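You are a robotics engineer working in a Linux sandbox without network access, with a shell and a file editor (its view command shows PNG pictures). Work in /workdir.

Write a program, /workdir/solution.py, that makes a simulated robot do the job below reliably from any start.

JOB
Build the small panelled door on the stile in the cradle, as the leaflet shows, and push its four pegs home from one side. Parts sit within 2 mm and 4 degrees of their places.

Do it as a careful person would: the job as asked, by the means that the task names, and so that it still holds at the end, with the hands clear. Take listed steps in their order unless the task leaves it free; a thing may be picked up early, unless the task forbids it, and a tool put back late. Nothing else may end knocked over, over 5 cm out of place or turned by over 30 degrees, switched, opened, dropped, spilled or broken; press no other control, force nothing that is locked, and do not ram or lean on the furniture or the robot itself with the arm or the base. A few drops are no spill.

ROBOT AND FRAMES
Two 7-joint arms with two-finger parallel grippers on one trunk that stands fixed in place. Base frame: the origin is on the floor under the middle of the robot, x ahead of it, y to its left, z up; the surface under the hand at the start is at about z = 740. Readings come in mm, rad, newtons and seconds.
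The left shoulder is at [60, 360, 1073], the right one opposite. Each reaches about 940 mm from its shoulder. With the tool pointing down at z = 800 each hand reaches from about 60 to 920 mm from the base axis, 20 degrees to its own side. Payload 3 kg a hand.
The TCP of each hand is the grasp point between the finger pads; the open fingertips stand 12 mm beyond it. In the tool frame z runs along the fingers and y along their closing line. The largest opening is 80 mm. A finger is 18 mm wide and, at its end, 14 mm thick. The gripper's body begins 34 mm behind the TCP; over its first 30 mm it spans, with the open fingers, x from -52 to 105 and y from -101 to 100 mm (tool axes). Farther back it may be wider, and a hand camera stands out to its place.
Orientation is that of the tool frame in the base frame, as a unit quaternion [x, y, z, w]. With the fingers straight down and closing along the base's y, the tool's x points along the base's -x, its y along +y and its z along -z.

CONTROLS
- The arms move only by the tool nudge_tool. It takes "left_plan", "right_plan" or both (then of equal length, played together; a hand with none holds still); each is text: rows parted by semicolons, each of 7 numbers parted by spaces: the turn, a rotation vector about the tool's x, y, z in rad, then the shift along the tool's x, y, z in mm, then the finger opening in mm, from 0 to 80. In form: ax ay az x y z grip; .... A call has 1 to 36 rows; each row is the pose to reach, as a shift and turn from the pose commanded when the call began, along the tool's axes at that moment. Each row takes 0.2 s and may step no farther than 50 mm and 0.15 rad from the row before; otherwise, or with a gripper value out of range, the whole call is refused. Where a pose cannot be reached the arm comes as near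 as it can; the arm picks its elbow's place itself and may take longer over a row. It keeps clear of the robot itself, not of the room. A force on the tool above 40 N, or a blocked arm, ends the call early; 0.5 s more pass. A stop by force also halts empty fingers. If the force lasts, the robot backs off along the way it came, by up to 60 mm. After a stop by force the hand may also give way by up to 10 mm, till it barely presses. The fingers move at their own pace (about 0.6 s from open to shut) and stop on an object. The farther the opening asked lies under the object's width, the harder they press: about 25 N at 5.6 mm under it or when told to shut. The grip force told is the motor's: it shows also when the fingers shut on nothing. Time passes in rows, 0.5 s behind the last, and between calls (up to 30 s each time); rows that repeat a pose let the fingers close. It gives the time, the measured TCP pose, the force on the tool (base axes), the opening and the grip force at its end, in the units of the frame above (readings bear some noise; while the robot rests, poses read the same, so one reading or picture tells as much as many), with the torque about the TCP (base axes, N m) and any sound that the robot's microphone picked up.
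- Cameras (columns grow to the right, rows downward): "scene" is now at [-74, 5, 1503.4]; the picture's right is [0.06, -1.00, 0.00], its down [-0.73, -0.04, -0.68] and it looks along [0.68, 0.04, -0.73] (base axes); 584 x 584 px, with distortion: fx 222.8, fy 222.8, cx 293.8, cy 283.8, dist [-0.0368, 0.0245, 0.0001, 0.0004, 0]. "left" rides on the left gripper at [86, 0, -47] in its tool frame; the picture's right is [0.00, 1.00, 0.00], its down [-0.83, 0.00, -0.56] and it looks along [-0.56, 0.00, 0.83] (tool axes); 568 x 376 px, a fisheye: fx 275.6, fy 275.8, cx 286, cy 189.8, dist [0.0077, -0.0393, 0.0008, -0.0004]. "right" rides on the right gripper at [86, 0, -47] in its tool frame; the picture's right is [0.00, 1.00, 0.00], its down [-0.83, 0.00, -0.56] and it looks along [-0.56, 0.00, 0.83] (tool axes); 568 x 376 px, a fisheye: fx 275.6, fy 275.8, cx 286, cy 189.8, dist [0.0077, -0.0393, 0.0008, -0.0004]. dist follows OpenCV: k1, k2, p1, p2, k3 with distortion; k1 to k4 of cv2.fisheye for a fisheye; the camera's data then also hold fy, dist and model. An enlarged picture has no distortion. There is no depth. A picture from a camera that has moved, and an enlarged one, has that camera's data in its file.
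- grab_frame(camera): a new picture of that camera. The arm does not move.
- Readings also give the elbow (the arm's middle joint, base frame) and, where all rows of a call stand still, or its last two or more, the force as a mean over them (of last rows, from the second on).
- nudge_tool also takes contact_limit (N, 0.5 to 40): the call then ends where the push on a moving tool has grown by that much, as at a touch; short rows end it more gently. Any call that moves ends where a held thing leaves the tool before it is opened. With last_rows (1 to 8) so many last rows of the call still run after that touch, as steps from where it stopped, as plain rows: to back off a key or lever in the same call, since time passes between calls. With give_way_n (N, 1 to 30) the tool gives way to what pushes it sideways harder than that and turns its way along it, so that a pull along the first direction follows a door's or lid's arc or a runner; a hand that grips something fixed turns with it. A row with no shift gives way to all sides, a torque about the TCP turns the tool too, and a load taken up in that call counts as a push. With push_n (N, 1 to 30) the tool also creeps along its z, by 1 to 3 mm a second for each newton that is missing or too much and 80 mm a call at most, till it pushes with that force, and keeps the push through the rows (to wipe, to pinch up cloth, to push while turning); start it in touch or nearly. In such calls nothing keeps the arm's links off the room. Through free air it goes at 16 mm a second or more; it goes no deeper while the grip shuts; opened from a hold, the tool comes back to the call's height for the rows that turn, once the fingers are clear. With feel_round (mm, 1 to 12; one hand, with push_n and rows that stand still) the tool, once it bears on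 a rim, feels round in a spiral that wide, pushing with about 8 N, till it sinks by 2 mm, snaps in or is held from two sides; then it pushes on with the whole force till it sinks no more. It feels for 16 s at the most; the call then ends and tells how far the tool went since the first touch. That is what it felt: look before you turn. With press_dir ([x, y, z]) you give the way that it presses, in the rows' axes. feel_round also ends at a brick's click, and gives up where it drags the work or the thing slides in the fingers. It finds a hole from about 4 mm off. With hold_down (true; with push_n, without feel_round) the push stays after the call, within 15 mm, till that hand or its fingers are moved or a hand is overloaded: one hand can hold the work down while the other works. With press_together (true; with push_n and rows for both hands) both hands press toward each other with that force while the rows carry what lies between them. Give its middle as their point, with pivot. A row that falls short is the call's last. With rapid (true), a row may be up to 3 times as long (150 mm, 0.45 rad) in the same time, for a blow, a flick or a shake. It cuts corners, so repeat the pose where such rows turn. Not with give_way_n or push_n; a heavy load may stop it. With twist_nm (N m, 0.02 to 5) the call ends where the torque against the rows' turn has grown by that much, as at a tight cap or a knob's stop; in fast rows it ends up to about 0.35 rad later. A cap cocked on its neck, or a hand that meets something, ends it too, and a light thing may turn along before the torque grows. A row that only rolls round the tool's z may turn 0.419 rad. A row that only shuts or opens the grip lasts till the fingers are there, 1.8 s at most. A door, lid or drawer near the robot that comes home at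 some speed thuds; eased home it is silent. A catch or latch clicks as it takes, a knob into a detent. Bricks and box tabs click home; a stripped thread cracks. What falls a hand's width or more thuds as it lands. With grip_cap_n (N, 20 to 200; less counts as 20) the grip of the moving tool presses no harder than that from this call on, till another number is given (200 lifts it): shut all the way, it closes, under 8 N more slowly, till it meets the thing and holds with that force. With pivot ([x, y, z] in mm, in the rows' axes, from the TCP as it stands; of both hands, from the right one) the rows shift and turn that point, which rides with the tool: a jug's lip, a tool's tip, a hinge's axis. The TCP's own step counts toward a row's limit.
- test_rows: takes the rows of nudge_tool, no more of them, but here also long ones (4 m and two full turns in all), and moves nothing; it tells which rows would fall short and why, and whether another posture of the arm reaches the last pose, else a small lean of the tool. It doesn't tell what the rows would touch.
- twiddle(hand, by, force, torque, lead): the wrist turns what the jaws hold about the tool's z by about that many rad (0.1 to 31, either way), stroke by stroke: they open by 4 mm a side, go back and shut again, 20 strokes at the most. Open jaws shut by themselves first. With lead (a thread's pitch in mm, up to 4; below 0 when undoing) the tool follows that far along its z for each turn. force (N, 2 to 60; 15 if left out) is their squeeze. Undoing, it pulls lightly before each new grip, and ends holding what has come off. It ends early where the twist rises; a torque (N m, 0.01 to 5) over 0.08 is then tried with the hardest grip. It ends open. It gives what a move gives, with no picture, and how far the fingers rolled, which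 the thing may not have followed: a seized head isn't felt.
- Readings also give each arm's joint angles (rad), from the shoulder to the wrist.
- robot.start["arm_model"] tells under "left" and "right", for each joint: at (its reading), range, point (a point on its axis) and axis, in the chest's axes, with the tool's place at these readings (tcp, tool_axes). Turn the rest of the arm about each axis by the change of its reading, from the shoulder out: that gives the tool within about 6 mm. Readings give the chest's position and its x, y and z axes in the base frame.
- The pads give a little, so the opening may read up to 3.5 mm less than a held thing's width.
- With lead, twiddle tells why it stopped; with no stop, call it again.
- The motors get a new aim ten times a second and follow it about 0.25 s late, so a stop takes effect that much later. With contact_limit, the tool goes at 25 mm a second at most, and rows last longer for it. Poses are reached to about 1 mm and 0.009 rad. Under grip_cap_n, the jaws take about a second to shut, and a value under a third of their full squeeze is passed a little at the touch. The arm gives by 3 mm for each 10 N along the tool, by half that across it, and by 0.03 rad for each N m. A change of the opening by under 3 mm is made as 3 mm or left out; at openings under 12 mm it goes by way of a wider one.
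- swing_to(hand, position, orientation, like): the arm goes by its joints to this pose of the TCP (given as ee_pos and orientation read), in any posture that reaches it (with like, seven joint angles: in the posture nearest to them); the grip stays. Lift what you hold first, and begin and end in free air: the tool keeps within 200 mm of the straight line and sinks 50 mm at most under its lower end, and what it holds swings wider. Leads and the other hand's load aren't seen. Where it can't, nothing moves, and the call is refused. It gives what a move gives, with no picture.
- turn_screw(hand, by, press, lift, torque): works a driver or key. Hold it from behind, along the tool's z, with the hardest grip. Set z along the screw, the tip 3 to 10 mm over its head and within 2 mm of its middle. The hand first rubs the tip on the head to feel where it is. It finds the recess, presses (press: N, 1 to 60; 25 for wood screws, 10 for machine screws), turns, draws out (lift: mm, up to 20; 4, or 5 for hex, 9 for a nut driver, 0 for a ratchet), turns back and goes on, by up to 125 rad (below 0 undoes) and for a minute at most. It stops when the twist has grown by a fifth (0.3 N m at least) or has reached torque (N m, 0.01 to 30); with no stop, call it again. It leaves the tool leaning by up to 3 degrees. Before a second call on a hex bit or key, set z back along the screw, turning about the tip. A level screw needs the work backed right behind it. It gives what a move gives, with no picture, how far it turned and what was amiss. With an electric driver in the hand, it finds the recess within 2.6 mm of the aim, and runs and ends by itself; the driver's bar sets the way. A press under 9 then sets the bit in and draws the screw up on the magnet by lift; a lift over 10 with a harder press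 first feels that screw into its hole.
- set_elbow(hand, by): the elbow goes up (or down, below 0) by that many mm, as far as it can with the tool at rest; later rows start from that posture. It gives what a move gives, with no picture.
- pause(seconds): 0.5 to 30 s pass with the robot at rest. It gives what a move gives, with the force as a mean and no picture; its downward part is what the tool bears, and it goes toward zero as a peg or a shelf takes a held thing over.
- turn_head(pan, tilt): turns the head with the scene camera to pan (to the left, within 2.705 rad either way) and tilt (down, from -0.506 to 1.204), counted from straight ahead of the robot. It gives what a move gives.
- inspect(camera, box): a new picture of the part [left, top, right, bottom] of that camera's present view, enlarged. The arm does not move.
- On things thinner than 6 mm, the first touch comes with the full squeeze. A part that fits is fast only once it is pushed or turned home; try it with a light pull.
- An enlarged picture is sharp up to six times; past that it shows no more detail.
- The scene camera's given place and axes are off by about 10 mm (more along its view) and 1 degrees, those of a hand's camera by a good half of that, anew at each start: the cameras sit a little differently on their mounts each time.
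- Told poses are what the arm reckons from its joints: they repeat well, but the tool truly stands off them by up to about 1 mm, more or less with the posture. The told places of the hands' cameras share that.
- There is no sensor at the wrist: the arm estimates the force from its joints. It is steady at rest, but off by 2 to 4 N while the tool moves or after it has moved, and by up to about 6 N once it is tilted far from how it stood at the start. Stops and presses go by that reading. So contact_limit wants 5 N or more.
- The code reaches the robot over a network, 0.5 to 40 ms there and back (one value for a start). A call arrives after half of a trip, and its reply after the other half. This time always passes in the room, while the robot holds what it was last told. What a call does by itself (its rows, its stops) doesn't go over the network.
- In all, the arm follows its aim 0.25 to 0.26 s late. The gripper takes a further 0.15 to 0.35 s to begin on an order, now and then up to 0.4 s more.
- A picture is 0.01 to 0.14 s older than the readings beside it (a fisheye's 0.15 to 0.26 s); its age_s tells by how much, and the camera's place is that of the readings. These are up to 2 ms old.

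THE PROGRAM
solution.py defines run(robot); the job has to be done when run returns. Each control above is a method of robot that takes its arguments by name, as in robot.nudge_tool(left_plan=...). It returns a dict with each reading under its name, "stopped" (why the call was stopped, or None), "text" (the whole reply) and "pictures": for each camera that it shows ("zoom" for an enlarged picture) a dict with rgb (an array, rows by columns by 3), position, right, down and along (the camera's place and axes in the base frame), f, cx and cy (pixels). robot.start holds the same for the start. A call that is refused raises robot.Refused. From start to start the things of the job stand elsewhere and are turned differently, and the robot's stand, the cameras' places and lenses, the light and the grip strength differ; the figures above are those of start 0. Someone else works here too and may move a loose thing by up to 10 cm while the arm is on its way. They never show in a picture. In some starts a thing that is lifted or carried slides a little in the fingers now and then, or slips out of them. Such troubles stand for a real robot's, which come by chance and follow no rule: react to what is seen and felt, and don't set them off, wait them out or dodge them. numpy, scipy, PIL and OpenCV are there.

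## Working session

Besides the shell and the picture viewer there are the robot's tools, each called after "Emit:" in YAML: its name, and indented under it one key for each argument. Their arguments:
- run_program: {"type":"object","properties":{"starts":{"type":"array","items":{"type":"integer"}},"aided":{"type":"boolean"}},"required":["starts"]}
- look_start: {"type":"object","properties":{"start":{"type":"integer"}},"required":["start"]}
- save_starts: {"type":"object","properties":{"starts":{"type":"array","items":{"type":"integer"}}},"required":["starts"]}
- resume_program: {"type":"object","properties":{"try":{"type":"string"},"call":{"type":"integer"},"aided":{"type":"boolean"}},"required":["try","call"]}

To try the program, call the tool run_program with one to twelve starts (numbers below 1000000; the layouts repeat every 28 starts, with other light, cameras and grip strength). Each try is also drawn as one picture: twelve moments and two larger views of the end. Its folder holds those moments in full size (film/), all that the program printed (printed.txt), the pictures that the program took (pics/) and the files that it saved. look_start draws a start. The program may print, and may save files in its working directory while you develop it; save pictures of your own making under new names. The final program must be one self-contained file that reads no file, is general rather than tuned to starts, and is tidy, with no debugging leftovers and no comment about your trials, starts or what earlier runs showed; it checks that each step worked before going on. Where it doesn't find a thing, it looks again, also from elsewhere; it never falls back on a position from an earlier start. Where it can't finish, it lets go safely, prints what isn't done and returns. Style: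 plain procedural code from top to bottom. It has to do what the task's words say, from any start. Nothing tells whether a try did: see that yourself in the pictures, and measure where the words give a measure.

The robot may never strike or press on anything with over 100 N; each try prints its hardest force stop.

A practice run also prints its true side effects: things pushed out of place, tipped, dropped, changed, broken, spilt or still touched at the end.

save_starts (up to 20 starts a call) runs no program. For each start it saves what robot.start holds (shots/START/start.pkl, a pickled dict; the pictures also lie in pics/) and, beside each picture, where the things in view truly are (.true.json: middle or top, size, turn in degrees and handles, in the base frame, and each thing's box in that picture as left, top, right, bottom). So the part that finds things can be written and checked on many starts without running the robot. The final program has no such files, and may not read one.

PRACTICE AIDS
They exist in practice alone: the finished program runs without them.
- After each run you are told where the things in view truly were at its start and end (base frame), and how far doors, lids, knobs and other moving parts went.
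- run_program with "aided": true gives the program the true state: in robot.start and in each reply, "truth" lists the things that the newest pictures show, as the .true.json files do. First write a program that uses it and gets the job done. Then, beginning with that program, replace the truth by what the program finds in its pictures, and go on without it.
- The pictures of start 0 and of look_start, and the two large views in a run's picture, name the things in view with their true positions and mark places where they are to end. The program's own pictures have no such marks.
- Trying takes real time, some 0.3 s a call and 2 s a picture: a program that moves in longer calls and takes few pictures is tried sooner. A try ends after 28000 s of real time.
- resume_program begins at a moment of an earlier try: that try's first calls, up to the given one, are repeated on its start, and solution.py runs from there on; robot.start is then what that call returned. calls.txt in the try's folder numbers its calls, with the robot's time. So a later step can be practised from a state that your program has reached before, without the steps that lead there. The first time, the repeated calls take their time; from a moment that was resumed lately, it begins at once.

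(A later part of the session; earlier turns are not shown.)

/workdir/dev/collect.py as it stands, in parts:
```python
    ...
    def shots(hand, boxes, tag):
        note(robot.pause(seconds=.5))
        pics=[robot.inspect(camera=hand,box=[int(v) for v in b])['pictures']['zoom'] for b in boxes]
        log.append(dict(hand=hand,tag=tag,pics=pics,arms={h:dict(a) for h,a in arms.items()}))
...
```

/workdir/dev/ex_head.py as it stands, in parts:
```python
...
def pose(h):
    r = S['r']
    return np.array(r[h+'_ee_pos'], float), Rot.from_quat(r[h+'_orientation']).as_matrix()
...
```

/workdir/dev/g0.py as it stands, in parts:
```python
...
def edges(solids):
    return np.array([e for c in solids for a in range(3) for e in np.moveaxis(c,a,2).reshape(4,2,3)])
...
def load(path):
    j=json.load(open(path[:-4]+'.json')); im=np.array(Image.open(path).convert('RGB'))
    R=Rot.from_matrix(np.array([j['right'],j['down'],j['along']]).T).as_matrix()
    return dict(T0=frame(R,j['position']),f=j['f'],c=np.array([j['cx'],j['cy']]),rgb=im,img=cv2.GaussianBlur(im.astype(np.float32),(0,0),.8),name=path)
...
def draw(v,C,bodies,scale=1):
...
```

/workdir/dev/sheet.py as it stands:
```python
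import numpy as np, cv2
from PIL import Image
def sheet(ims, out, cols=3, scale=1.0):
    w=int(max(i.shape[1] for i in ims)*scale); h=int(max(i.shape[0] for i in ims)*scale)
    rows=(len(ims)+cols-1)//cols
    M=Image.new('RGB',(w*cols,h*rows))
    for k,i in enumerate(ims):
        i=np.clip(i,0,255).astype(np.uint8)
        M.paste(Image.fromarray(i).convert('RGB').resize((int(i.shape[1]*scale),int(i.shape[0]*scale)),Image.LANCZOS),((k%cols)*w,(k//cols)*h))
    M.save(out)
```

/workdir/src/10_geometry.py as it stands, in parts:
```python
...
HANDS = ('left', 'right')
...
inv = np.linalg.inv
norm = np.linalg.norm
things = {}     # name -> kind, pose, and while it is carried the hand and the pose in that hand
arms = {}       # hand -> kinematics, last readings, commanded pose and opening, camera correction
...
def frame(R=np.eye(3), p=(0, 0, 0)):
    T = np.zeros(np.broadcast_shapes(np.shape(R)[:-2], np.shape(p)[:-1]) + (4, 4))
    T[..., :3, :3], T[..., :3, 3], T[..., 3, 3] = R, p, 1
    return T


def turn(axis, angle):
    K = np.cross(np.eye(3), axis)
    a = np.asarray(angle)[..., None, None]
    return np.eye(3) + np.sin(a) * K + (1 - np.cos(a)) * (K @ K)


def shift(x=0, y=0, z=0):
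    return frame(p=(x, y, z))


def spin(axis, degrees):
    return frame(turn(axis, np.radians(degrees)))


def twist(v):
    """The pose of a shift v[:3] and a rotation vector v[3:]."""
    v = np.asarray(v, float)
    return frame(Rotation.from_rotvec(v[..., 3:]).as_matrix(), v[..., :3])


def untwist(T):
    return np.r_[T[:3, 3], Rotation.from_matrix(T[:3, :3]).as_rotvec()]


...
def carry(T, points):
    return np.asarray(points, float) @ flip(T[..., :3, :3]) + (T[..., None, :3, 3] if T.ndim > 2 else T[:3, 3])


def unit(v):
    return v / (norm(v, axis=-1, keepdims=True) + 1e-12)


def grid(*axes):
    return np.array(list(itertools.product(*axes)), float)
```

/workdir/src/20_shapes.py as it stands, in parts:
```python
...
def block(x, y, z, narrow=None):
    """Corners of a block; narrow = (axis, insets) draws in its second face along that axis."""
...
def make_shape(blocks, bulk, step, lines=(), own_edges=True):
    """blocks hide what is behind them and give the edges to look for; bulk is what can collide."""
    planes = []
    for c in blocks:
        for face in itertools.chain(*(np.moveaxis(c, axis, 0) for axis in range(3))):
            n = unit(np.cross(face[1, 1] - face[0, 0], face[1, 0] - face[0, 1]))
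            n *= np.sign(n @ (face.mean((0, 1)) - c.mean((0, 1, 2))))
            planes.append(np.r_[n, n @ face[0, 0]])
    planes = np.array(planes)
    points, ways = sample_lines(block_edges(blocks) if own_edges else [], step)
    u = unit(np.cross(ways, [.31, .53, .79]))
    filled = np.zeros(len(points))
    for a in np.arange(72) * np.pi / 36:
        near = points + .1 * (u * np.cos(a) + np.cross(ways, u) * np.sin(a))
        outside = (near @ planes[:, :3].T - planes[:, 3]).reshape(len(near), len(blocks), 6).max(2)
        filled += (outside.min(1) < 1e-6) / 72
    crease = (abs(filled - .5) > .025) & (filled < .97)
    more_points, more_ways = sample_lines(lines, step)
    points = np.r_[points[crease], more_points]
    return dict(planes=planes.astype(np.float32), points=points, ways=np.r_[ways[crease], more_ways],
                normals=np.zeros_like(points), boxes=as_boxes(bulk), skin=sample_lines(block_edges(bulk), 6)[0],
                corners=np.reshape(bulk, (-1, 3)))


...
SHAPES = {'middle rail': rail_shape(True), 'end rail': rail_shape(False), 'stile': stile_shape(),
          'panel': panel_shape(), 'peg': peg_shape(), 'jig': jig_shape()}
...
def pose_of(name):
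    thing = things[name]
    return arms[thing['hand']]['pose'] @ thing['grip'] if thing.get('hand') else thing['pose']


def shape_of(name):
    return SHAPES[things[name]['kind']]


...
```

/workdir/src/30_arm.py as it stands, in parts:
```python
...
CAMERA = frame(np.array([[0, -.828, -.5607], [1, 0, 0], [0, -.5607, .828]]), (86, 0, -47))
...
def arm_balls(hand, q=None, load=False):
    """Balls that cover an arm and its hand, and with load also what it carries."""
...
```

View /tmp/a.png

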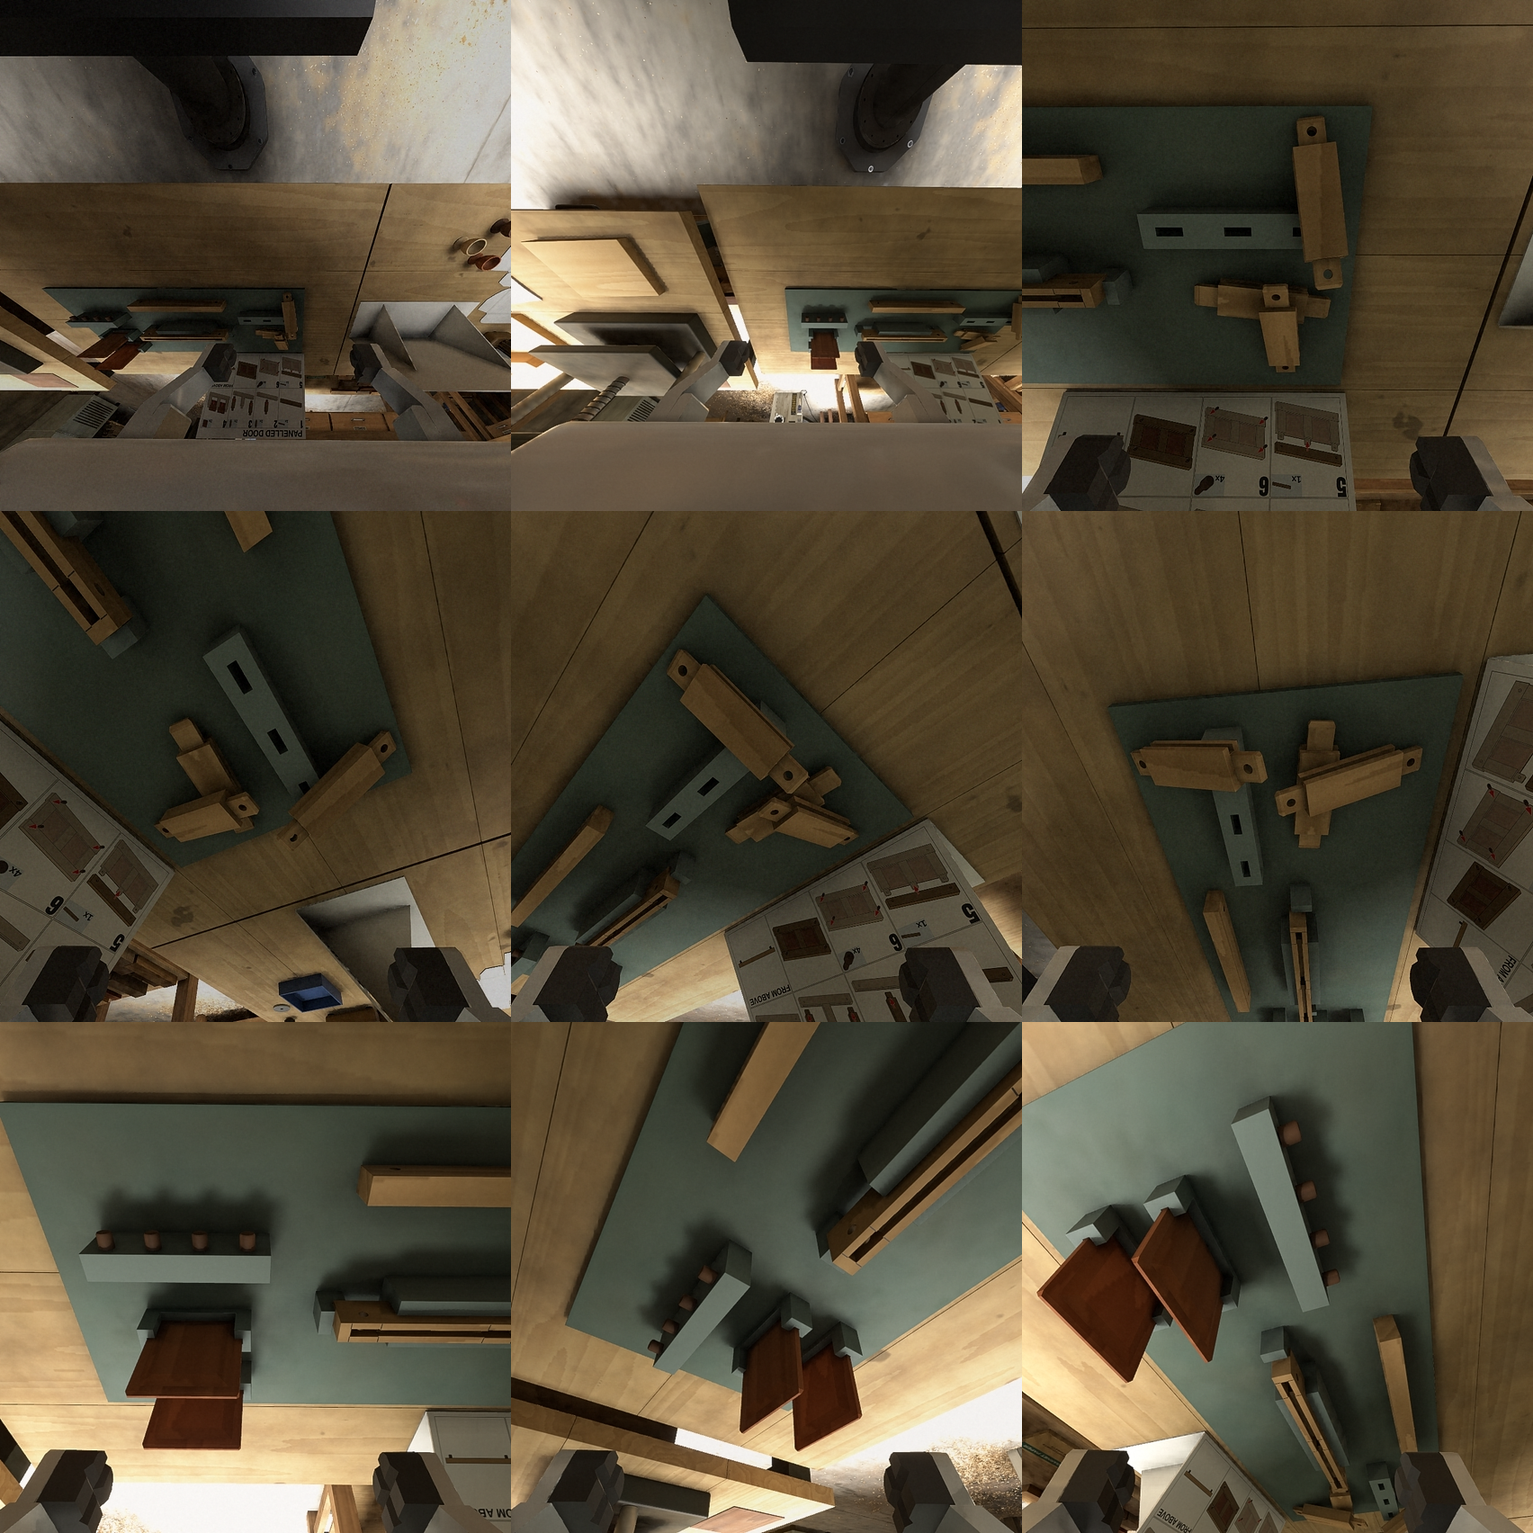

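View /tmp/b.png

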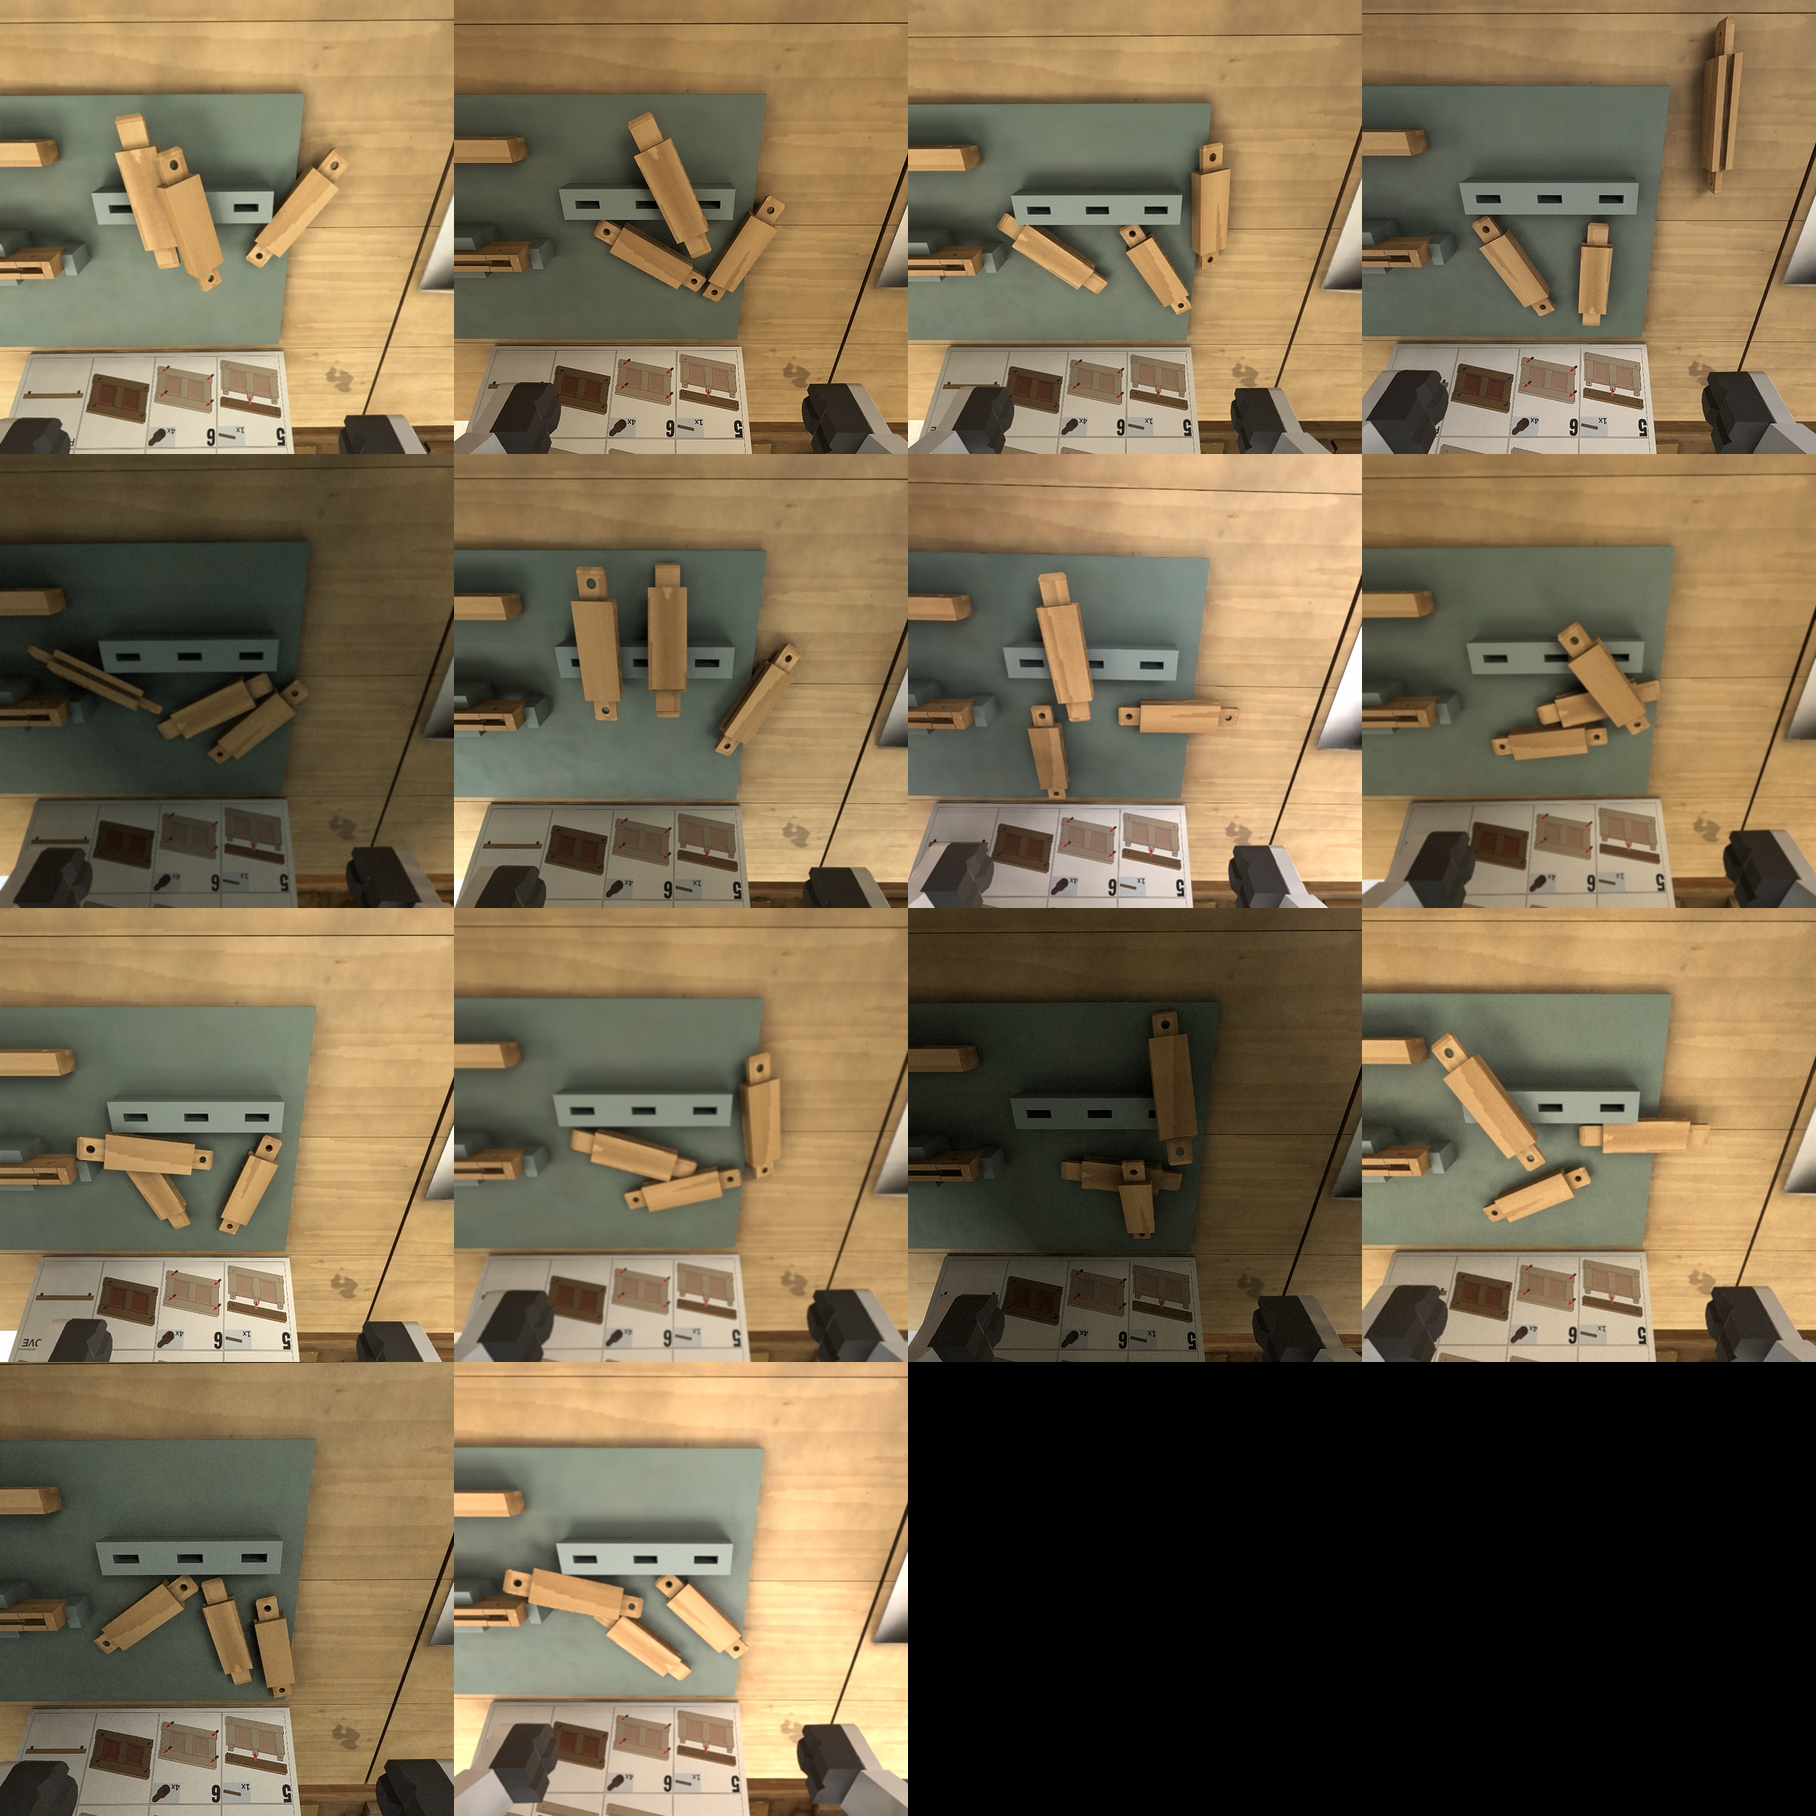

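```bash
cd /workdir; rm -rf runs/008_start*/log.pkl runs/007_start*/log.pkl runs/008_start*/pics; python3 - <<'E'
import pickle,numpy as np,sys
exec(open('src/10_geometry.py').read()); exec(open('src/20_shapes.py').read()); exec(open('src/30_arm.py').read())
np.set_printoptions(precision=4,suppress=True)
for s in (0,10):
  t,J,log=pickle.load(open('data/%d.pkl'%s,'rb'))
  for l in log:
    p=l['pics'][0]
    C=frame(np.array([p['right'],p['down'],p['along']]).T,p['position'])
    print(p['right'],p['position'],untwist(inv(CAMERA)@inv(l['arms'][l['hand']]['pose'])@C))
print({k:(len(v['points']),len(v['planes'])) for k,v in SHAPES.items()})
print(t[0]); import cv2; print(cv2.createLineSegmentDetector)
E
```

```text
[-0.003   1.     -0.0005] [ 383.7  378.6 1136.1] [-0.9286 -0.2018  0.8295  0.0004  0.0001 -0.0011]
[-0.0006  1.     -0.0052] [ 383.7 -379.9 1137.6] [-0.2838  0.0021 -0.3598 -0.0013  0.001  -0.    ]
[-0.0012  1.      0.0017] [ 630.2  318.5 1130.3] [-0.9013 -0.4606  0.768  -0.0016  0.0003 -0.0012]
[-0.8664  0.4994  0.0006] [ 666.1  120.4 1086.3] [-1.0935 -0.8105  0.8401 -0.0024  0.003   0.0009]
[ 0.7062  0.708  -0.0008] [ 617.2  481.  1086.9] [-1.1152 -0.7503  0.6599 -0.0013  0.0003 -0.0027]
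[ 0.9965 -0.0843 -0.0025] [ 795.2  509.7 1087.7] [-1.1212 -0.5061  0.5204 -0.003  -0.0006 -0.0012]
[-0.0008  1.     -0.0023] [ 604.9 -251.3 1066.1] [-0.2886  0.1101 -0.3374  0.001   0.0003 -0.0008]
[ 0.8172  0.5763 -0.0027] [ 647.4  -77.  1033.1] [-0.3644 -0.1557  0.0528 -0.0021 -0.0001 -0.0012]
[-0.9396  0.3423  0.0027] [ 705.4 -428.  1050.9] [-0.3872  0.2394 -0.3234  0.0001  0.0014 -0.0005]
[-0.0017  1.      0.0022] [ 383.6  378.4 1136.1] [-1.2628 -0.5958  0.5257 -0.0009 -0.0011  0.002 ]
[0.0027 1.     0.0003] [ 383.7 -380.  1137.1] [-0.1    -0.2458 -0.5288 -0.0013 -0.0013  0.0024]
[ 0.0028  1.     -0.0029] [ 630.1  319.2 1130.1] [-0.8965 -0.6134  0.8425 -0.001  -0.0005  0.0031]
[-0.8656  0.5007  0.0008] [ 666.   120.4 1086.7] [-0.8815 -0.6022  0.4491 -0.0022 -0.0012  0.0018]
[ 0.708   0.7062 -0.0018] [ 616.7  481.6 1086.9] [-0.9946 -0.4053  0.5535 -0.0007 -0.0011  0.0017]
[ 0.996  -0.0891 -0.0012] [ 796.1  509.2 1087.7] [-1.0117 -0.7127  0.6509 -0.0025 -0.002   0.0003]
[ 0.0025  1.     -0.0024] [ 604.4 -251.  1066.1] [-0.1891  0.1297 -0.279  -0.0021 -0.0018  0.0016]
[ 0.8193  0.5734 -0.0019] [ 647.3  -76.6 1033.6] [-0.3329 -0.0288 -0.3566 -0.0022 -0.0011  0.0005]
[-0.9392  0.3433 -0.0004] [ 705.2 -428.2 1050.8] [-0.0829  0.1964 -0.4886 -0.0011 -0.0008  0.0024]
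{'middle rail': (976, 42), 'end rail': (836, 42), 'stile': (1034, 102), 'panel': (1000, 30), 'peg': (982, 48), 'jig': (2300, 96)}
{'name': 'end rail', 'centre': [856.0, 325.0, 781.0], 'size': [40.0, 22.0, 162.0], 'yaw': 94.0, 'tilt': 108, 'foot_top_z': [744.0, 818.0]}
<built-in function createLineSegmentDetector>
```

```bash
cd /workdir; cat > src/50_seeing.py <<'E'
# ---------------------------------------------------------------- fitting the shapes to pictures

def make_view(hand, shots):
    """What a hand camera saw from one place. slack takes up the error of the told pose."""
    axes = Rotation.from_matrix(np.array([shots[0][key] for key in ('right', 'down', 'along')]).T).as_matrix()
    pictures = [dict(tone=2 * np.sqrt(cv2.GaussianBlur(np.float32(shot['rgb']), (0, 0), .8) + 10), f=shot['f'],
                     centre=np.array([shot['cx'], shot['cy']])) for shot in shots]
    for picture in pictures:
        picture['grain'] = max(.4, 2.5 * np.median(norm(picture['tone'][::4, 2::4] - picture['tone'][::4, :-2:4], axis=2)))
    return dict(hand=hand, pictures=pictures, told=frame(axes, shots[0]['position']), slack=np.zeros(6),
                tools={h: arms[h]['pose'] for h in HANDS}, robot=np.concatenate([arm_balls(h) for h in HANDS]))


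def camera_of(view):
    return view['told'] @ arms[view['hand']]['lens'] @ twist(view['slack'])


def pose_in(view, name):
    thing = things[name]
    return view['tools'][thing['hand']] @ thing['grip'] if thing.get('hand') else thing['pose']


def pixels(picture, Q):
    """Where points in the camera's frame fall in a picture, and whether they are on it."""
    uv = Q[..., :2] / np.maximum(Q[..., 2:], 1) * picture['f'] + picture['centre']
    return uv, (Q[..., 2] > 20) & (uv.min(-1) > 3) & (uv.max(-1) < len(picture['tone']) - 4)


def covered(shape, points, eye):
    """Which points the shape hides from the eye; all in the shape's frame."""
    planes, low, high = shape['planes'], shape['planes'][:, 3].min(), 0
    a = np.float32(points) @ planes[:, :3].T - planes[:, 3] + .08
    b = np.float32(eye) @ planes[:, :3].T - planes[:, 3] + .08
    t = a / (a - b + 1e-9)
    enter = np.where(a > 0, np.where(b > 0, 2, t), 0).reshape(len(a), len(b) // 6, 6).max(2)
    leave = np.where((a <= 0) & (b > 0), t, 1).reshape(len(a), len(b) // 6, 6).min(2)
    return (enter < leave).any(1)


def facing(shape, eye):
    """The shape's edge points that show from the eye, if nothing else is in the way."""
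    outline = abs((unit(shape['points'] - eye) * shape['normals']).sum(1)) < .105
    return outline & ~covered(shape, shape['points'], eye)


def in_sight(points, eye, spheres, poses):
    """Which points neither the balls nor the things at these poses hide from the eye."""
    rays, centres = unit(points - eye), spheres[:, :3] - eye
    along = rays @ centres.T
    behind = ((centres ** 2).sum(1) - along ** 2 < (spheres[:, 3] + .7) ** 2) & (along > spheres[:, 3] + 5)
    clear = ~(behind & (along < norm(points - eye, axis=1)[:, None] + 3)).any(1)
    for name, T in poses.items():
        way = T[:3, 3] - eye
        near = clear & (way @ way - (rays @ way) ** 2 < shape_of(name)['radius'] ** 2)
        clear[near] = ~covered(shape_of(name), carry(inv(T), points[near]), carry(inv(T), eye))
    return clear


def edges_across(picture, uv, normals, reach):
    """The four best edges within reach pixels of each point: their offsets and strengths from 0 to 1."""
    steps, along = np.arange(-reach - 2, reach + 3), normals[:, ::-1] * [-1, 1]
    lines = uv[:, None] + normals[:, None] * steps[:, None]
    strip = sum(cv2.remap(picture['tone'], np.float32(lines + k * along[:, None]), None, cv2.INTER_LINEAR,
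                          borderMode=cv2.BORDER_REPLICATE) for k in (-3, -1, 1, 3)) / 4
    slope = norm(strip[:, 2:] - strip[:, :-2], axis=2)
    a, b, c = slope[:, :-2], slope[:, 1:-1], slope[:, 2:]
    offsets = steps[2:-2] + .5 * (a - c) / np.minimum(a - 2 * b + c, -1e-6)
    strength = ((b >= a) & (b > c)) * b ** 2 / (b ** 2 + picture['grain'] ** 2)
    best = np.argsort(-strength * (1 - .3 * abs(steps[2:-2]) / reach), axis=1)[:, :4]
    return np.take_along_axis(offsets, best, 1), np.take_along_axis(strength, best, 1)


def edge_matches(view, name, reach):
    """For the visible edge points of a thing: the edges found near them, in mm, and how they would move."""
    C, T, shape = camera_of(view), pose_in(view, name), shape_of(name)
    M = inv(C) @ T
    Q = carry(M, shape['points'])
    shown = np.any([pixels(picture, Q)[1] for picture in view['pictures']], 0)
    if shown.any():
        shown &= facing(shape, inv(M)[:3, 3])
        others = {other: pose_in(view, other) for other in things if other != name}
        shown[shown] = in_sight(carry(T, shape['points'][shown]), C[:3, 3], view['robot'], others)
    ways = shape['ways'] @ M[:3, :3].T
    across = np.cross(Q, ways)
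    shown &= norm(across, axis=1) > .25 * norm(Q, axis=1)
    across /= norm(across[:, :2], axis=1, keepdims=True) + 1e-9
    matches = []
    for picture in sorted(view['pictures'], key=lambda p: -p['f']):
        uv, on = pixels(picture, Q)
        index = np.flatnonzero(shown & on)
        shown &= ~on
        if len(index):
            pixel = Q[index, 2] / picture['f']
            offsets, strength = edges_across(picture, uv[index], across[index, :2], int(np.clip(reach / np.median(pixel), 4, 60)))
            matches.append(dict(index=index, pixel=pixel, offsets=offsets * pixel[:, None], strength=strength,
                                motion=np.c_[across[index], np.cross(Q[index], across[index])]))
    return {key: np.concatenate([m[key] for m in matches]) for key in matches[0]} if matches else None


def adjoint(T):
    R = T[:3, :3]
    return np.block([[R, np.cross(np.eye(3), T[:3, 3]) @ R], [np.zeros((3, 3)), R]])


def agreement(match, moved, width):
    """How well each edge found suits its point once that has moved so far."""
    width = np.hypot(width, .7 * match['pixel'])[:, None]
    return match['strength'] * np.exp(-.5 * ((match['offsets'] - moved[..., None]) / width) ** 2)


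def climb(score, spread, rounds=9, count=240):
    """Random search that narrows in on the best scores."""
    rng = np.random.default_rng(0)
    middle, scatter = np.zeros(len(spread)), np.diag(np.square(spread))
    for k in range(rounds):
        tries = np.r_[[middle], rng.multivariate_normal(middle, scatter, count)]
        best = tries[np.argsort(-score(tries, .8 ** k))[:count // 12]]
        middle, scatter = best.mean(0), .35 * scatter + .65 * np.cov(best.T)
    return middle


def gather(views, names, reach, frames):
    """All matches of the named things as one table; motion is told for twists of frames[view]."""
    table = []
    for view, F in zip(views, frames):
        for name in names:
            match = edge_matches(view, name, reach)
            if match:
                table.append(dict(match, motion=match['motion'] @ adjoint(inv(camera_of(view)) @ F)))
    return {key: np.concatenate([m[key] for m in table]) for key in table[0]} if table else None


def best_twist(table, spread):
    """The twist, of about the given spread, that lays most points on edges."""
    if not table:
        return np.zeros(6)
    table = {key: np.float32(rows[::1 + len(rows) // 500]) for key, rows in table.items()}
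    width = np.median(norm(table['motion'] * spread, axis=1)) / 3

    def score(tries, narrowing):
        fit = agreement(table, np.float32(tries) @ table['motion'].T, np.float32(width * narrowing))
        return fit.max(2).mean(1) - .002 * ((tries / spread) ** 2).sum(1)
    return climb(score, spread)


def move(names, step):
    """Moves the things together by a twist in the frame of the first."""
    lead = pose_of(names[0])
    for name in names:
        key = 'grip' if things[name].get('hand') else 'pose'
        things[name][key] = things[name][key] @ inv(pose_of(name)) @ lead @ twist(step) @ inv(lead) @ pose_of(name)


def spread_of(mm, degrees):
    return np.r_[np.broadcast_to(mm, 3), np.broadcast_to(np.radians(degrees), 3)]


def search(views, names, mm, degrees):
    """Moves the things together to where they suit the pictures best, from up to a few times mm away."""
    table = gather(views, names, 2.5 * np.max(mm) + np.max(degrees), [pose_in(view, names[0]) for view in views])
    move(names, best_twist(table, spread_of(mm, degrees)))


def adjust(views, groups=(), fixed=None, width=1., spread=(3, 3), slack=(.5, .13), lenses=False):
    """Least squares on the edges for each group of things, each view's slack and, if asked, the cameras' mounts."""
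    fixed = [name for name in things if name not in sum(groups, [])] if fixed is None else fixed
    first_view, first_lens = len(groups), len(groups) + len(views)
    spreads = [spread] * len(groups) + [slack] * len(views) + [(6, .6) if lenses else (1e-3, 1e-4)] * 2
    stiffness = np.concatenate([spread_of(*s) for s in spreads]) ** -2.
    table = []
    for v, view in enumerate(views):
        for g, names in list(enumerate(groups)) + [(None, fixed)]:
            match = gather([view], names, 3 * width, [camera_of(view)])
            if match:
                motion = np.zeros((len(match['pixel']), len(spreads), 6))
                motion[:, first_view + v] = motion[:, first_lens + HANDS.index(view['hand'])] = -match['motion']
                if g is not None:
                    motion[:, g] = match['motion'] @ adjoint(inv(camera_of(view)) @ pose_in(view, names[0]))
                table.append(dict(match, motion=motion.reshape(len(motion), -1)))
    if not table:
        return
    table = {key: np.concatenate([m[key] for m in table]) for key in table[0]}
    drawn, step = np.zeros((len(spreads), 6)), np.zeros(len(stiffness))
    drawn[first_view:first_lens] = [view['slack'] for view in views]
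    drawn[first_lens:] = [untwist(arms[hand]['lens']) * lenses for hand in HANDS]
    for narrowing in (1, 1, .7, .5, .35, .25, .25):
        fit = agreement(table, table['motion'] @ step, width * narrowing)
        offsets = np.take_along_axis(table['offsets'], fit.argmax(1)[:, None], 1)[:, 0]
        weighted = table['motion'].T * (.15 * fit.max(1) / ((width * narrowing) ** 2 + (.7 * table['pixel']) ** 2))
        step = np.linalg.solve(weighted @ table['motion'] + np.diag(stiffness), weighted @ offsets - stiffness * drawn.ravel())
    steps = step.reshape(-1, 6)
    for names, step in zip(groups, steps):
        move(names, step)
    for view, step in zip(views, steps[first_view:]):
        view['slack'] = view['slack'] + step
    for hand, step in zip(HANDS, steps[first_lens:] * lenses):
        arms[hand]['lens'] = arms[hand]['lens'] @ twist(step)


def support(views, name):
    """For each visible edge point of a thing, from 0 to 1: whether the pictures have an edge there."""
    table = gather(views, [name], 1, [np.eye(4)] * len(views))
    return agreement(table, np.zeros(len(table['pixel'])), .25).max(1) if table else np.zeros(0)
E
python3 - <<'E'
import re
p='/workdir/src/20_shapes.py'; s=open(p).read()
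s=s.replace("""                corners=np.reshape(bulk, (-1, 3)))""","""                corners=np.reshape(bulk, (-1, 3)), radius=norm(blocks, axis=-1).max())""")
open(p,'w').write(s)
p='/workdir/src/50_seeing.py'; s=open(p).read()
s=s.replace("planes, low, high = shape['planes'], shape['planes'][:, 3].min(), 0","planes = shape['planes']")
open(p,'w').write(s)
E
cat > dev/off.py <<'E'
import sys,glob,pickle,time
sys.path.insert(0,'/workdir/dev')
from sheet import sheet
for _f in sorted(glob.glob('/workdir/src/*.py')): exec(compile(open(_f).read(),_f,'exec'))
exec(open('/workdir/dev/draw.py').read())
np.set_printoptions(precision=2,suppress=True,linewidth=170)
def load(s):
    truth,J,log=pickle.load(open('/workdir/data/%d.pkl'%s,'rb'))
    things.clear(); views=[]
    for l in log:
        arms.clear(); arms.update({h:dict(a) for h,a in l['arms'].items()})
        views.append(make_view(l['hand'],l['pics']))
    return truth,J,views
E
cat > dev/draw.py <<'E'
def overlay(view,k=0,names=None,scale=1,gain=None):
    pic=view['pictures'][k]; im=(pic['tone']/2)**2-10
    im=np.clip(im*(gain or 200/np.percentile(im,95)),0,255).astype(np.uint8)
    im=cv2.resize(im,None,fx=scale,fy=scale,interpolation=cv2.INTER_CUBIC)
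    for name in names or things:
        m=edge_matches(view,name,1)
        if not m: continue
        Q=carry(inv(camera_of(view))@pose_in(view,name),shape_of(name)['points'][m['index']]); uv,on=pixels(pic,Q)
        a=agreement(m,np.zeros(len(Q)),.25).max(1)
        for x,w in zip(uv[on],a[on]): cv2.circle(im,tuple(int(round(c)) for c in ((x+.5)*scale-.5)*8),7,(0,255,255) if w>.35 else (255,0,255),-1,cv2.LINE_AA,3)
    return im
E
cat > dev/t1.py <<'E'
exec(open('/workdir/dev/off.py').read())
ims=[]
for s in range(14):
    truth,J,views=load(s)
    xs,ys=np.arange(350,1150,4.),np.arange(-900,900,4.)
    P=np.c_[grid(xs,ys),np.full(len(xs)*len(ys),752.)]
    tot=np.zeros(len(P));n=np.zeros(len(P))
    for v in views[:2]:
        C=camera_of(v); pic=v['pictures'][0]
        uv,on=pixels(pic,carry(inv(C),P)); on&=in_sight(P,C[:3,3],v['robot'],{})
        c=pic['tone'][tuple(np.rint(uv[on]).astype(int).T[::-1])]
        tot[on]+=(c[:,1]-c[:,0])/(c[:,1]+c[:,0]); n[on]+=1
    g=(tot/np.maximum(n,1)).reshape(len(xs),len(ys))
    ims.append(np.clip(128+g*1200,0,255))
sheet(ims,'/tmp/a.png',3,1)
E
python3 dev/t1.py
```

```text
(no output)
```

View /tmp/a.png

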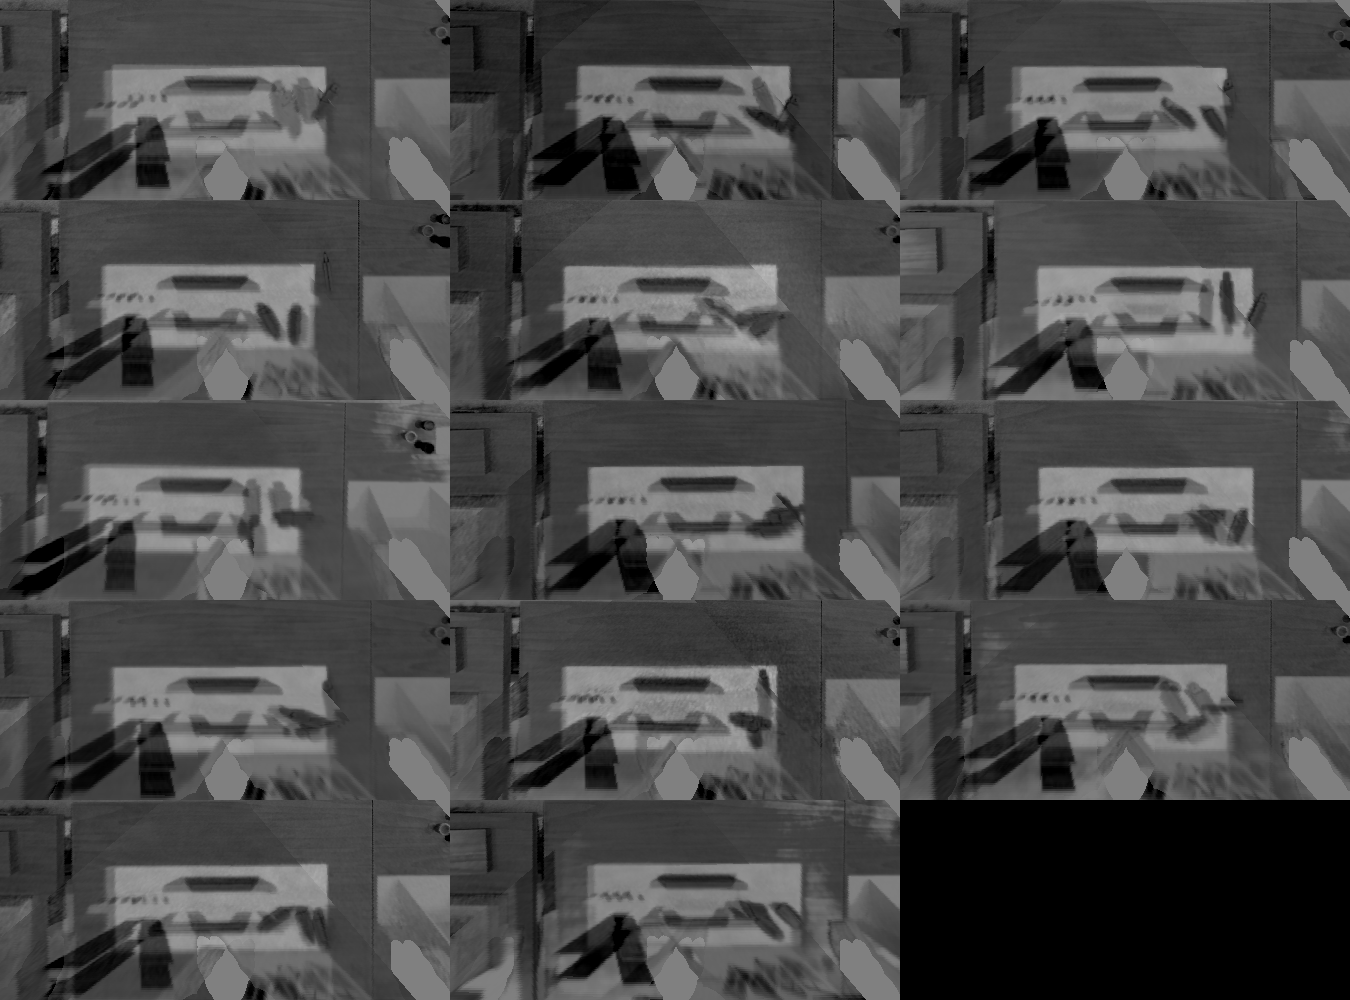

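```bash
cd /workdir; cat > src/55_finding.py <<'E'
# ---------------------------------------------------------------- finding the jig and loose parts

BENCH = 740
UPSIDE_DOWN = spin(Y, 180)
ON_THE_JIG = {'stile': ('stile', shift(z=56)), 'top stile': ('stile', shift(-118, 10, 32) @ UPSIDE_DOWN),
              'near panel': ('panel', shift(30, -290, 71.5)), 'far panel': ('panel', shift(105, -290, 71.5)),
              **{'peg %d' % (k + 1): ('peg', shift(-70.5, -235 - 40 * k, 52) @ spin(Y, -3)) for k in range(4)}}


def find_board(views):
    """The rough pose of the green board, or None."""
    xs, ys = np.arange(300, 1300, 4.), np.arange(-1000, 1000, 4.)
    points = grid(xs, ys, [BENCH + 12])
    green, count = np.zeros(len(points)), np.zeros(len(points))
    for view in views:
        C, picture = camera_of(view), view['pictures'][0]
        uv, on = pixels(picture, carry(inv(C), points))
        on[on] = in_sight(points[on], C[:3, 3], view['robot'], {})
        r, g, _ = picture['tone'][tuple(np.int32(uv[on] + .5).T[::-1])].T
        green[on] += np.clip((g - r) / (g + r), -.04, .04)
        count += on
    green = np.float32(green / np.maximum(count, 1)).reshape(len(xs), len(ys))
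    around = grid(np.arange(-320, 321, 4.), np.arange(-500, 501, 4.), [0])
    best, board = .015, None
    for R in turn(Z, np.radians(np.arange(-20, 21))):
        outside = (abs(around @ R)[:, :2] - (170, 430)).max(1).reshape(161, 251)
        rim = np.float32(-np.sign(outside) * (abs(outside) < 24))
        scores = cv2.matchTemplate(green, rim * 2 / abs(rim).sum(), cv2.TM_CCORR)
        if scores.max() > best:
            i, j = np.unravel_index(scores.argmax(), scores.shape)
            best, board = scores.max(), frame(R, (xs[i] + 320, ys[j] + 500, BENCH))
    return board


def place_view(view, mm, degrees, about):
    """Sets the view's slack so that it suits the things, from far off."""
    step = best_twist(gather([view], things, 2.5 * mm, [about]), spread_of(mm, degrees))
    C = about @ inv(twist(step)) @ inv(about) @ camera_of(view)
    view['slack'] = untwist(inv(view['told'] @ arms[view['hand']]['lens']) @ C)


def calibrate(views):
    """Finds how the cameras sit on their mounts and where the jig stands."""
    for view in views:
        C = camera_of(view)
        about = C @ shift(z=(C[2, 3] - BENCH) / -C[2, 2])
        place_view(view, 9, 1, about)
        place_view(view, 3, .7, about)
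        adjust([view], width=1.5, slack=(30, 3))
    for width in (1.5, 1.5, 1):
        adjust(views, [list(things)], width=width, spread=((15, 15, .5), (.03, .03, 2)), lenses=True)
E
cat > dev/t2.py <<'E'
exec(open('/workdir/dev/off.py').read())
ims=[]
for s in range(14):
    truth,J,views=load(s); t=time.time()
    B=find_board(views[:2]); t1=time.time()-t
    things['jig']=dict(kind='jig',pose=B)
    for n,(k,T) in ON_THE_JIG.items(): things[n]=dict(kind=k,pose=B@T)
    calibrate(views[2:])
    print(s,untwist(inv(J)@B)*[1,1,1,57,57,57],untwist(inv(J)@pose_of('jig'))*[1,1,1,57,57,57],[untwist(arms[h]['lens'])*[1,1,1,57,57,57] for h in HANDS],'%.1f %.1f'%(t1,time.time()-t))
    print('    ',np.array([support([v],'jig').mean() for v in views[2:]]),np.array([norm(v['slack'][:3]) for v in views[2:]]),np.array([support(views[2:],n).mean() for n in things]))
    pickle.dump((things,arms,[v['slack'] for v in views]),open('/workdir/data/cal%d.pkl'%s,'wb'))
    if s==4: sheet([overlay(v,0,scale=1) for v in views[3:]],'/tmp/a.png',3)
E
python3 dev/t2.py
```

```text
0 [-6. -8.  0.  0.  0.  0.] [-0.71  0.04  0.19 -0.    0.08 -0.05] [array([ 8.15, -2.72,  8.21, -0.19,  0.08,  0.59]), array([ 2.47,  1.95,  4.73, -0.51,  0.16, -0.05])] 1.1 3.8
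     [0.65 0.62 0.71 0.71 0.82 0.81 0.71] [0.18 0.09 0.18 0.21 0.09 0.22 0.27] [0.72 0.85 0.77 0.56 0.57 0.63 0.56 0.51 0.6 ]
1 [-10.   6.   0.   0.   0.   0.] [ 0.01 -0.19  0.1   0.02  0.05  0.  ] [array([ 0.95,  2.67, -1.6 , -0.32, -0.03, -0.22]), array([-3.73,  4.03,  0.56,  0.23, -0.09, -0.77])] 1.0 3.8
     [0.71 0.69 0.78 0.79 0.8  0.79 0.69] [0.13 0.32 0.24 0.35 0.22 0.35 0.38] [0.75 0.87 0.81 0.57 0.57 0.66 0.64 0.68 0.67]
2 [-6. -4.  0.  0.  0.  0.] [ 0.05 -0.43 -0.31 -0.    0.03  0.01] [array([  6.37,  -2.51, -12.99,  -0.06,  -0.34,  -0.18]), array([-1.21,  1.47, -1.18,  0.1 ,  0.68,  0.4 ])] 0.9 3.6
     [0.77 0.72 0.76 0.75 0.8  0.81 0.78] [0.14 0.15 0.22 0.2  0.12 0.22 0.17] [0.77 0.84 0.78 0.55 0.56 0.6  0.53 0.56 0.53]
3 [-14.  -2.   0.   0.   0.   0.] [-0.25 -0.44 -0.15 -0.02  0.05  0.06] [array([ 5.85,  7.11,  3.95, -0.29, -0.37, -0.14]), array([-4.65,  3.93, -5.18, -0.06,  0.26, -0.15])] 1.0 3.9
     [0.77 0.8  0.83 0.83 0.78 0.78 0.75] [0.33 0.14 0.27 0.15 0.11 0.11 0.11] [0.79 0.86 0.8  0.56 0.57 0.65 0.64 0.64 0.65]
4 [-6.  4.  0.  0.  0.  0.] [ 0.07 -0.28  0.07 -0.02  0.03 -0.03] [array([ 4.73,  0.24,  4.14, -0.68, -0.31,  0.33]), array([-2.52,  1.75, -0.59, -0.11, -0.15, -0.79])] 1.1 4.0
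     [0.72 0.71 0.71 0.76 0.76 0.78 0.73] [0.14 0.25 0.41 0.15 0.21 0.15 0.26] [0.74 0.77 0.7  0.43 0.48 0.52 0.54 0.52 0.56]
5 [-2.  0.  0.  0.  0.  0.] [-0.27 -0.35  0.07 -0.04  0.05  0.03] [array([ 3.45, -3.52,  4.5 ,  0.13, -0.24, -0.01]), array([ 1.7 ,  4.29, -0.06,  0.08, -0.4 , -0.06])] 1.0 3.7
     [0.64 0.62 0.71 0.71 0.79 0.81 0.73] [0.12 0.24 0.23 0.17 0.21 0.11 0.09] [0.72 0.82 0.77 0.57 0.54 0.61 0.54 0.58 0.55]
6 [-2. -4.  0.  0.  0.  0.] [ 0.65  0.27 -0.25  0.01 -0.01  0.07] [array([ 6.89, -0.33, -4.58,  0.28,  0.86, -0.81]), array([-0.52, -1.92, -7.33,  0.09, -0.09, -0.37])] 0.8 3.5
     [0.7  0.68 0.77 0.76 0.76 0.76 0.69] [0.07 0.3  0.21 0.25 0.41 0.32 0.2 ] [0.73 0.83 0.76 0.53 0.5  0.65 0.61 0.62 0.62]
7 [-6.  4.  0.  0.  0.  0.] [0.16 0.02 0.06 0.   0.03 0.03] [array([-1.83,  6.49,  0.58,  0.36, -0.21,  0.37]), array([-0.73,  2.92,  2.88,  0.25,  0.05,  0.31])] 1.0 3.8
     [0.7  0.67 0.76 0.81 0.81 0.83 0.74] [0.1  0.23 0.2  0.14 0.26 0.29 0.35] [0.76 0.85 0.75 0.58 0.57 0.64 0.56 0.68 0.66]
8 [-2.  4.  0.  0.  0.  0.] [ 0.05 -0.35  0.06 -0.07  0.07  0.08] [array([-1.36, -5.11, -1.12, -0.15, -0.28, -0.16]), array([ 1.29, -0.26, -1.22, -0.01, -0.52, -0.08])] 1.0 3.8
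     [0.79 0.79 0.78 0.86 0.76 0.75 0.73] [0.19 0.32 0.3  0.38 0.31 0.3  0.47] [0.78 0.85 0.79 0.54 0.58 0.63 0.59 0.66 0.64]
9 [-6. -4.  0.  0.  0.  0.] [-0.07 -0.1   0.01  0.    0.01 -0.03] [array([0.92, 5.1 , 2.66, 0.09, 0.27, 0.12]), array([ 0.74, -4.9 ,  4.74, -0.04, -0.63,  0.27])] 1.1 3.9
     [0.68 0.68 0.75 0.76 0.78 0.81 0.82] [0.17 0.26 0.15 0.04 0.06 0.22 0.24] [0.76 0.85 0.74 0.6  0.62 0.66 0.64 0.66 0.68]
10 [-6. -4.  0.  0.  0.  0.] [ 0.24 -0.73 -0.34  0.    0.01 -0.02] [array([ 3.71,  1.87,  1.93, -0.09, -0.26, -0.17]), array([ 3.19,  1.14, -5.01,  0.05,  0.23, -0.5 ])] 0.9 3.7
     [0.66 0.64 0.72 0.74 0.76 0.8  0.81] [0.22 0.5  0.33 0.35 0.4  0.57 0.46] [0.74 0.84 0.78 0.49 0.55 0.6  0.49 0.55 0.54]
11 [-14.   8.   0.   0.   0.   0.] [0.07 0.93 0.53 0.06 0.01 0.06] [array([ 4.87,  5.74,  3.8 , -0.3 , -0.16, -0.12]), array([-3.24,  8.46,  4.45,  0.29, -0.41,  0.28])] 0.9 3.7
     [0.66 0.43 0.71 0.75 0.85 0.81 0.74] [0.57 1.19 0.36 0.52 0.27 0.64 0.83] [0.72 0.82 0.72 0.57 0.57 0.62 0.59 0.53 0.54]
12 [-10.     4.     0.     0.     0.     0.99] [0.33 0.65 0.35 0.02 0.02 0.08] [array([ 1.26,  5.19, 17.61, -0.46, -0.01,  0.38]), array([-2.57,  2.11, -9.37,  0.2 , -0.32,  0.26])] 0.9 3.7
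     [0.74 0.62 0.75 0.79 0.75 0.77 0.74] [0.14 0.63 0.52 0.48 0.28 0.72 0.73] [0.75 0.82 0.78 0.55 0.57 0.65 0.64 0.66 0.63]
13 [-18.  -4.   0.   0.   0.   0.] [-0.55  0.93 -0.45  0.01  0.03  0.52] [array([ 6.1 ,  8.76, -1.35,  0.01, -0.17, -0.82]), array([-1.93,  5.01, -5.25, -0.15,  0.48,  0.27])] 1.2 4.0
     [0.51 0.54 0.58 0.16 0.76 0.81 0.28] [0.62 0.63 1.17 1.25 0.43 0.65 0.51] [0.48 0.59 0.43 0.51 0.46 0.54 0.51 0.55 0.58]
```

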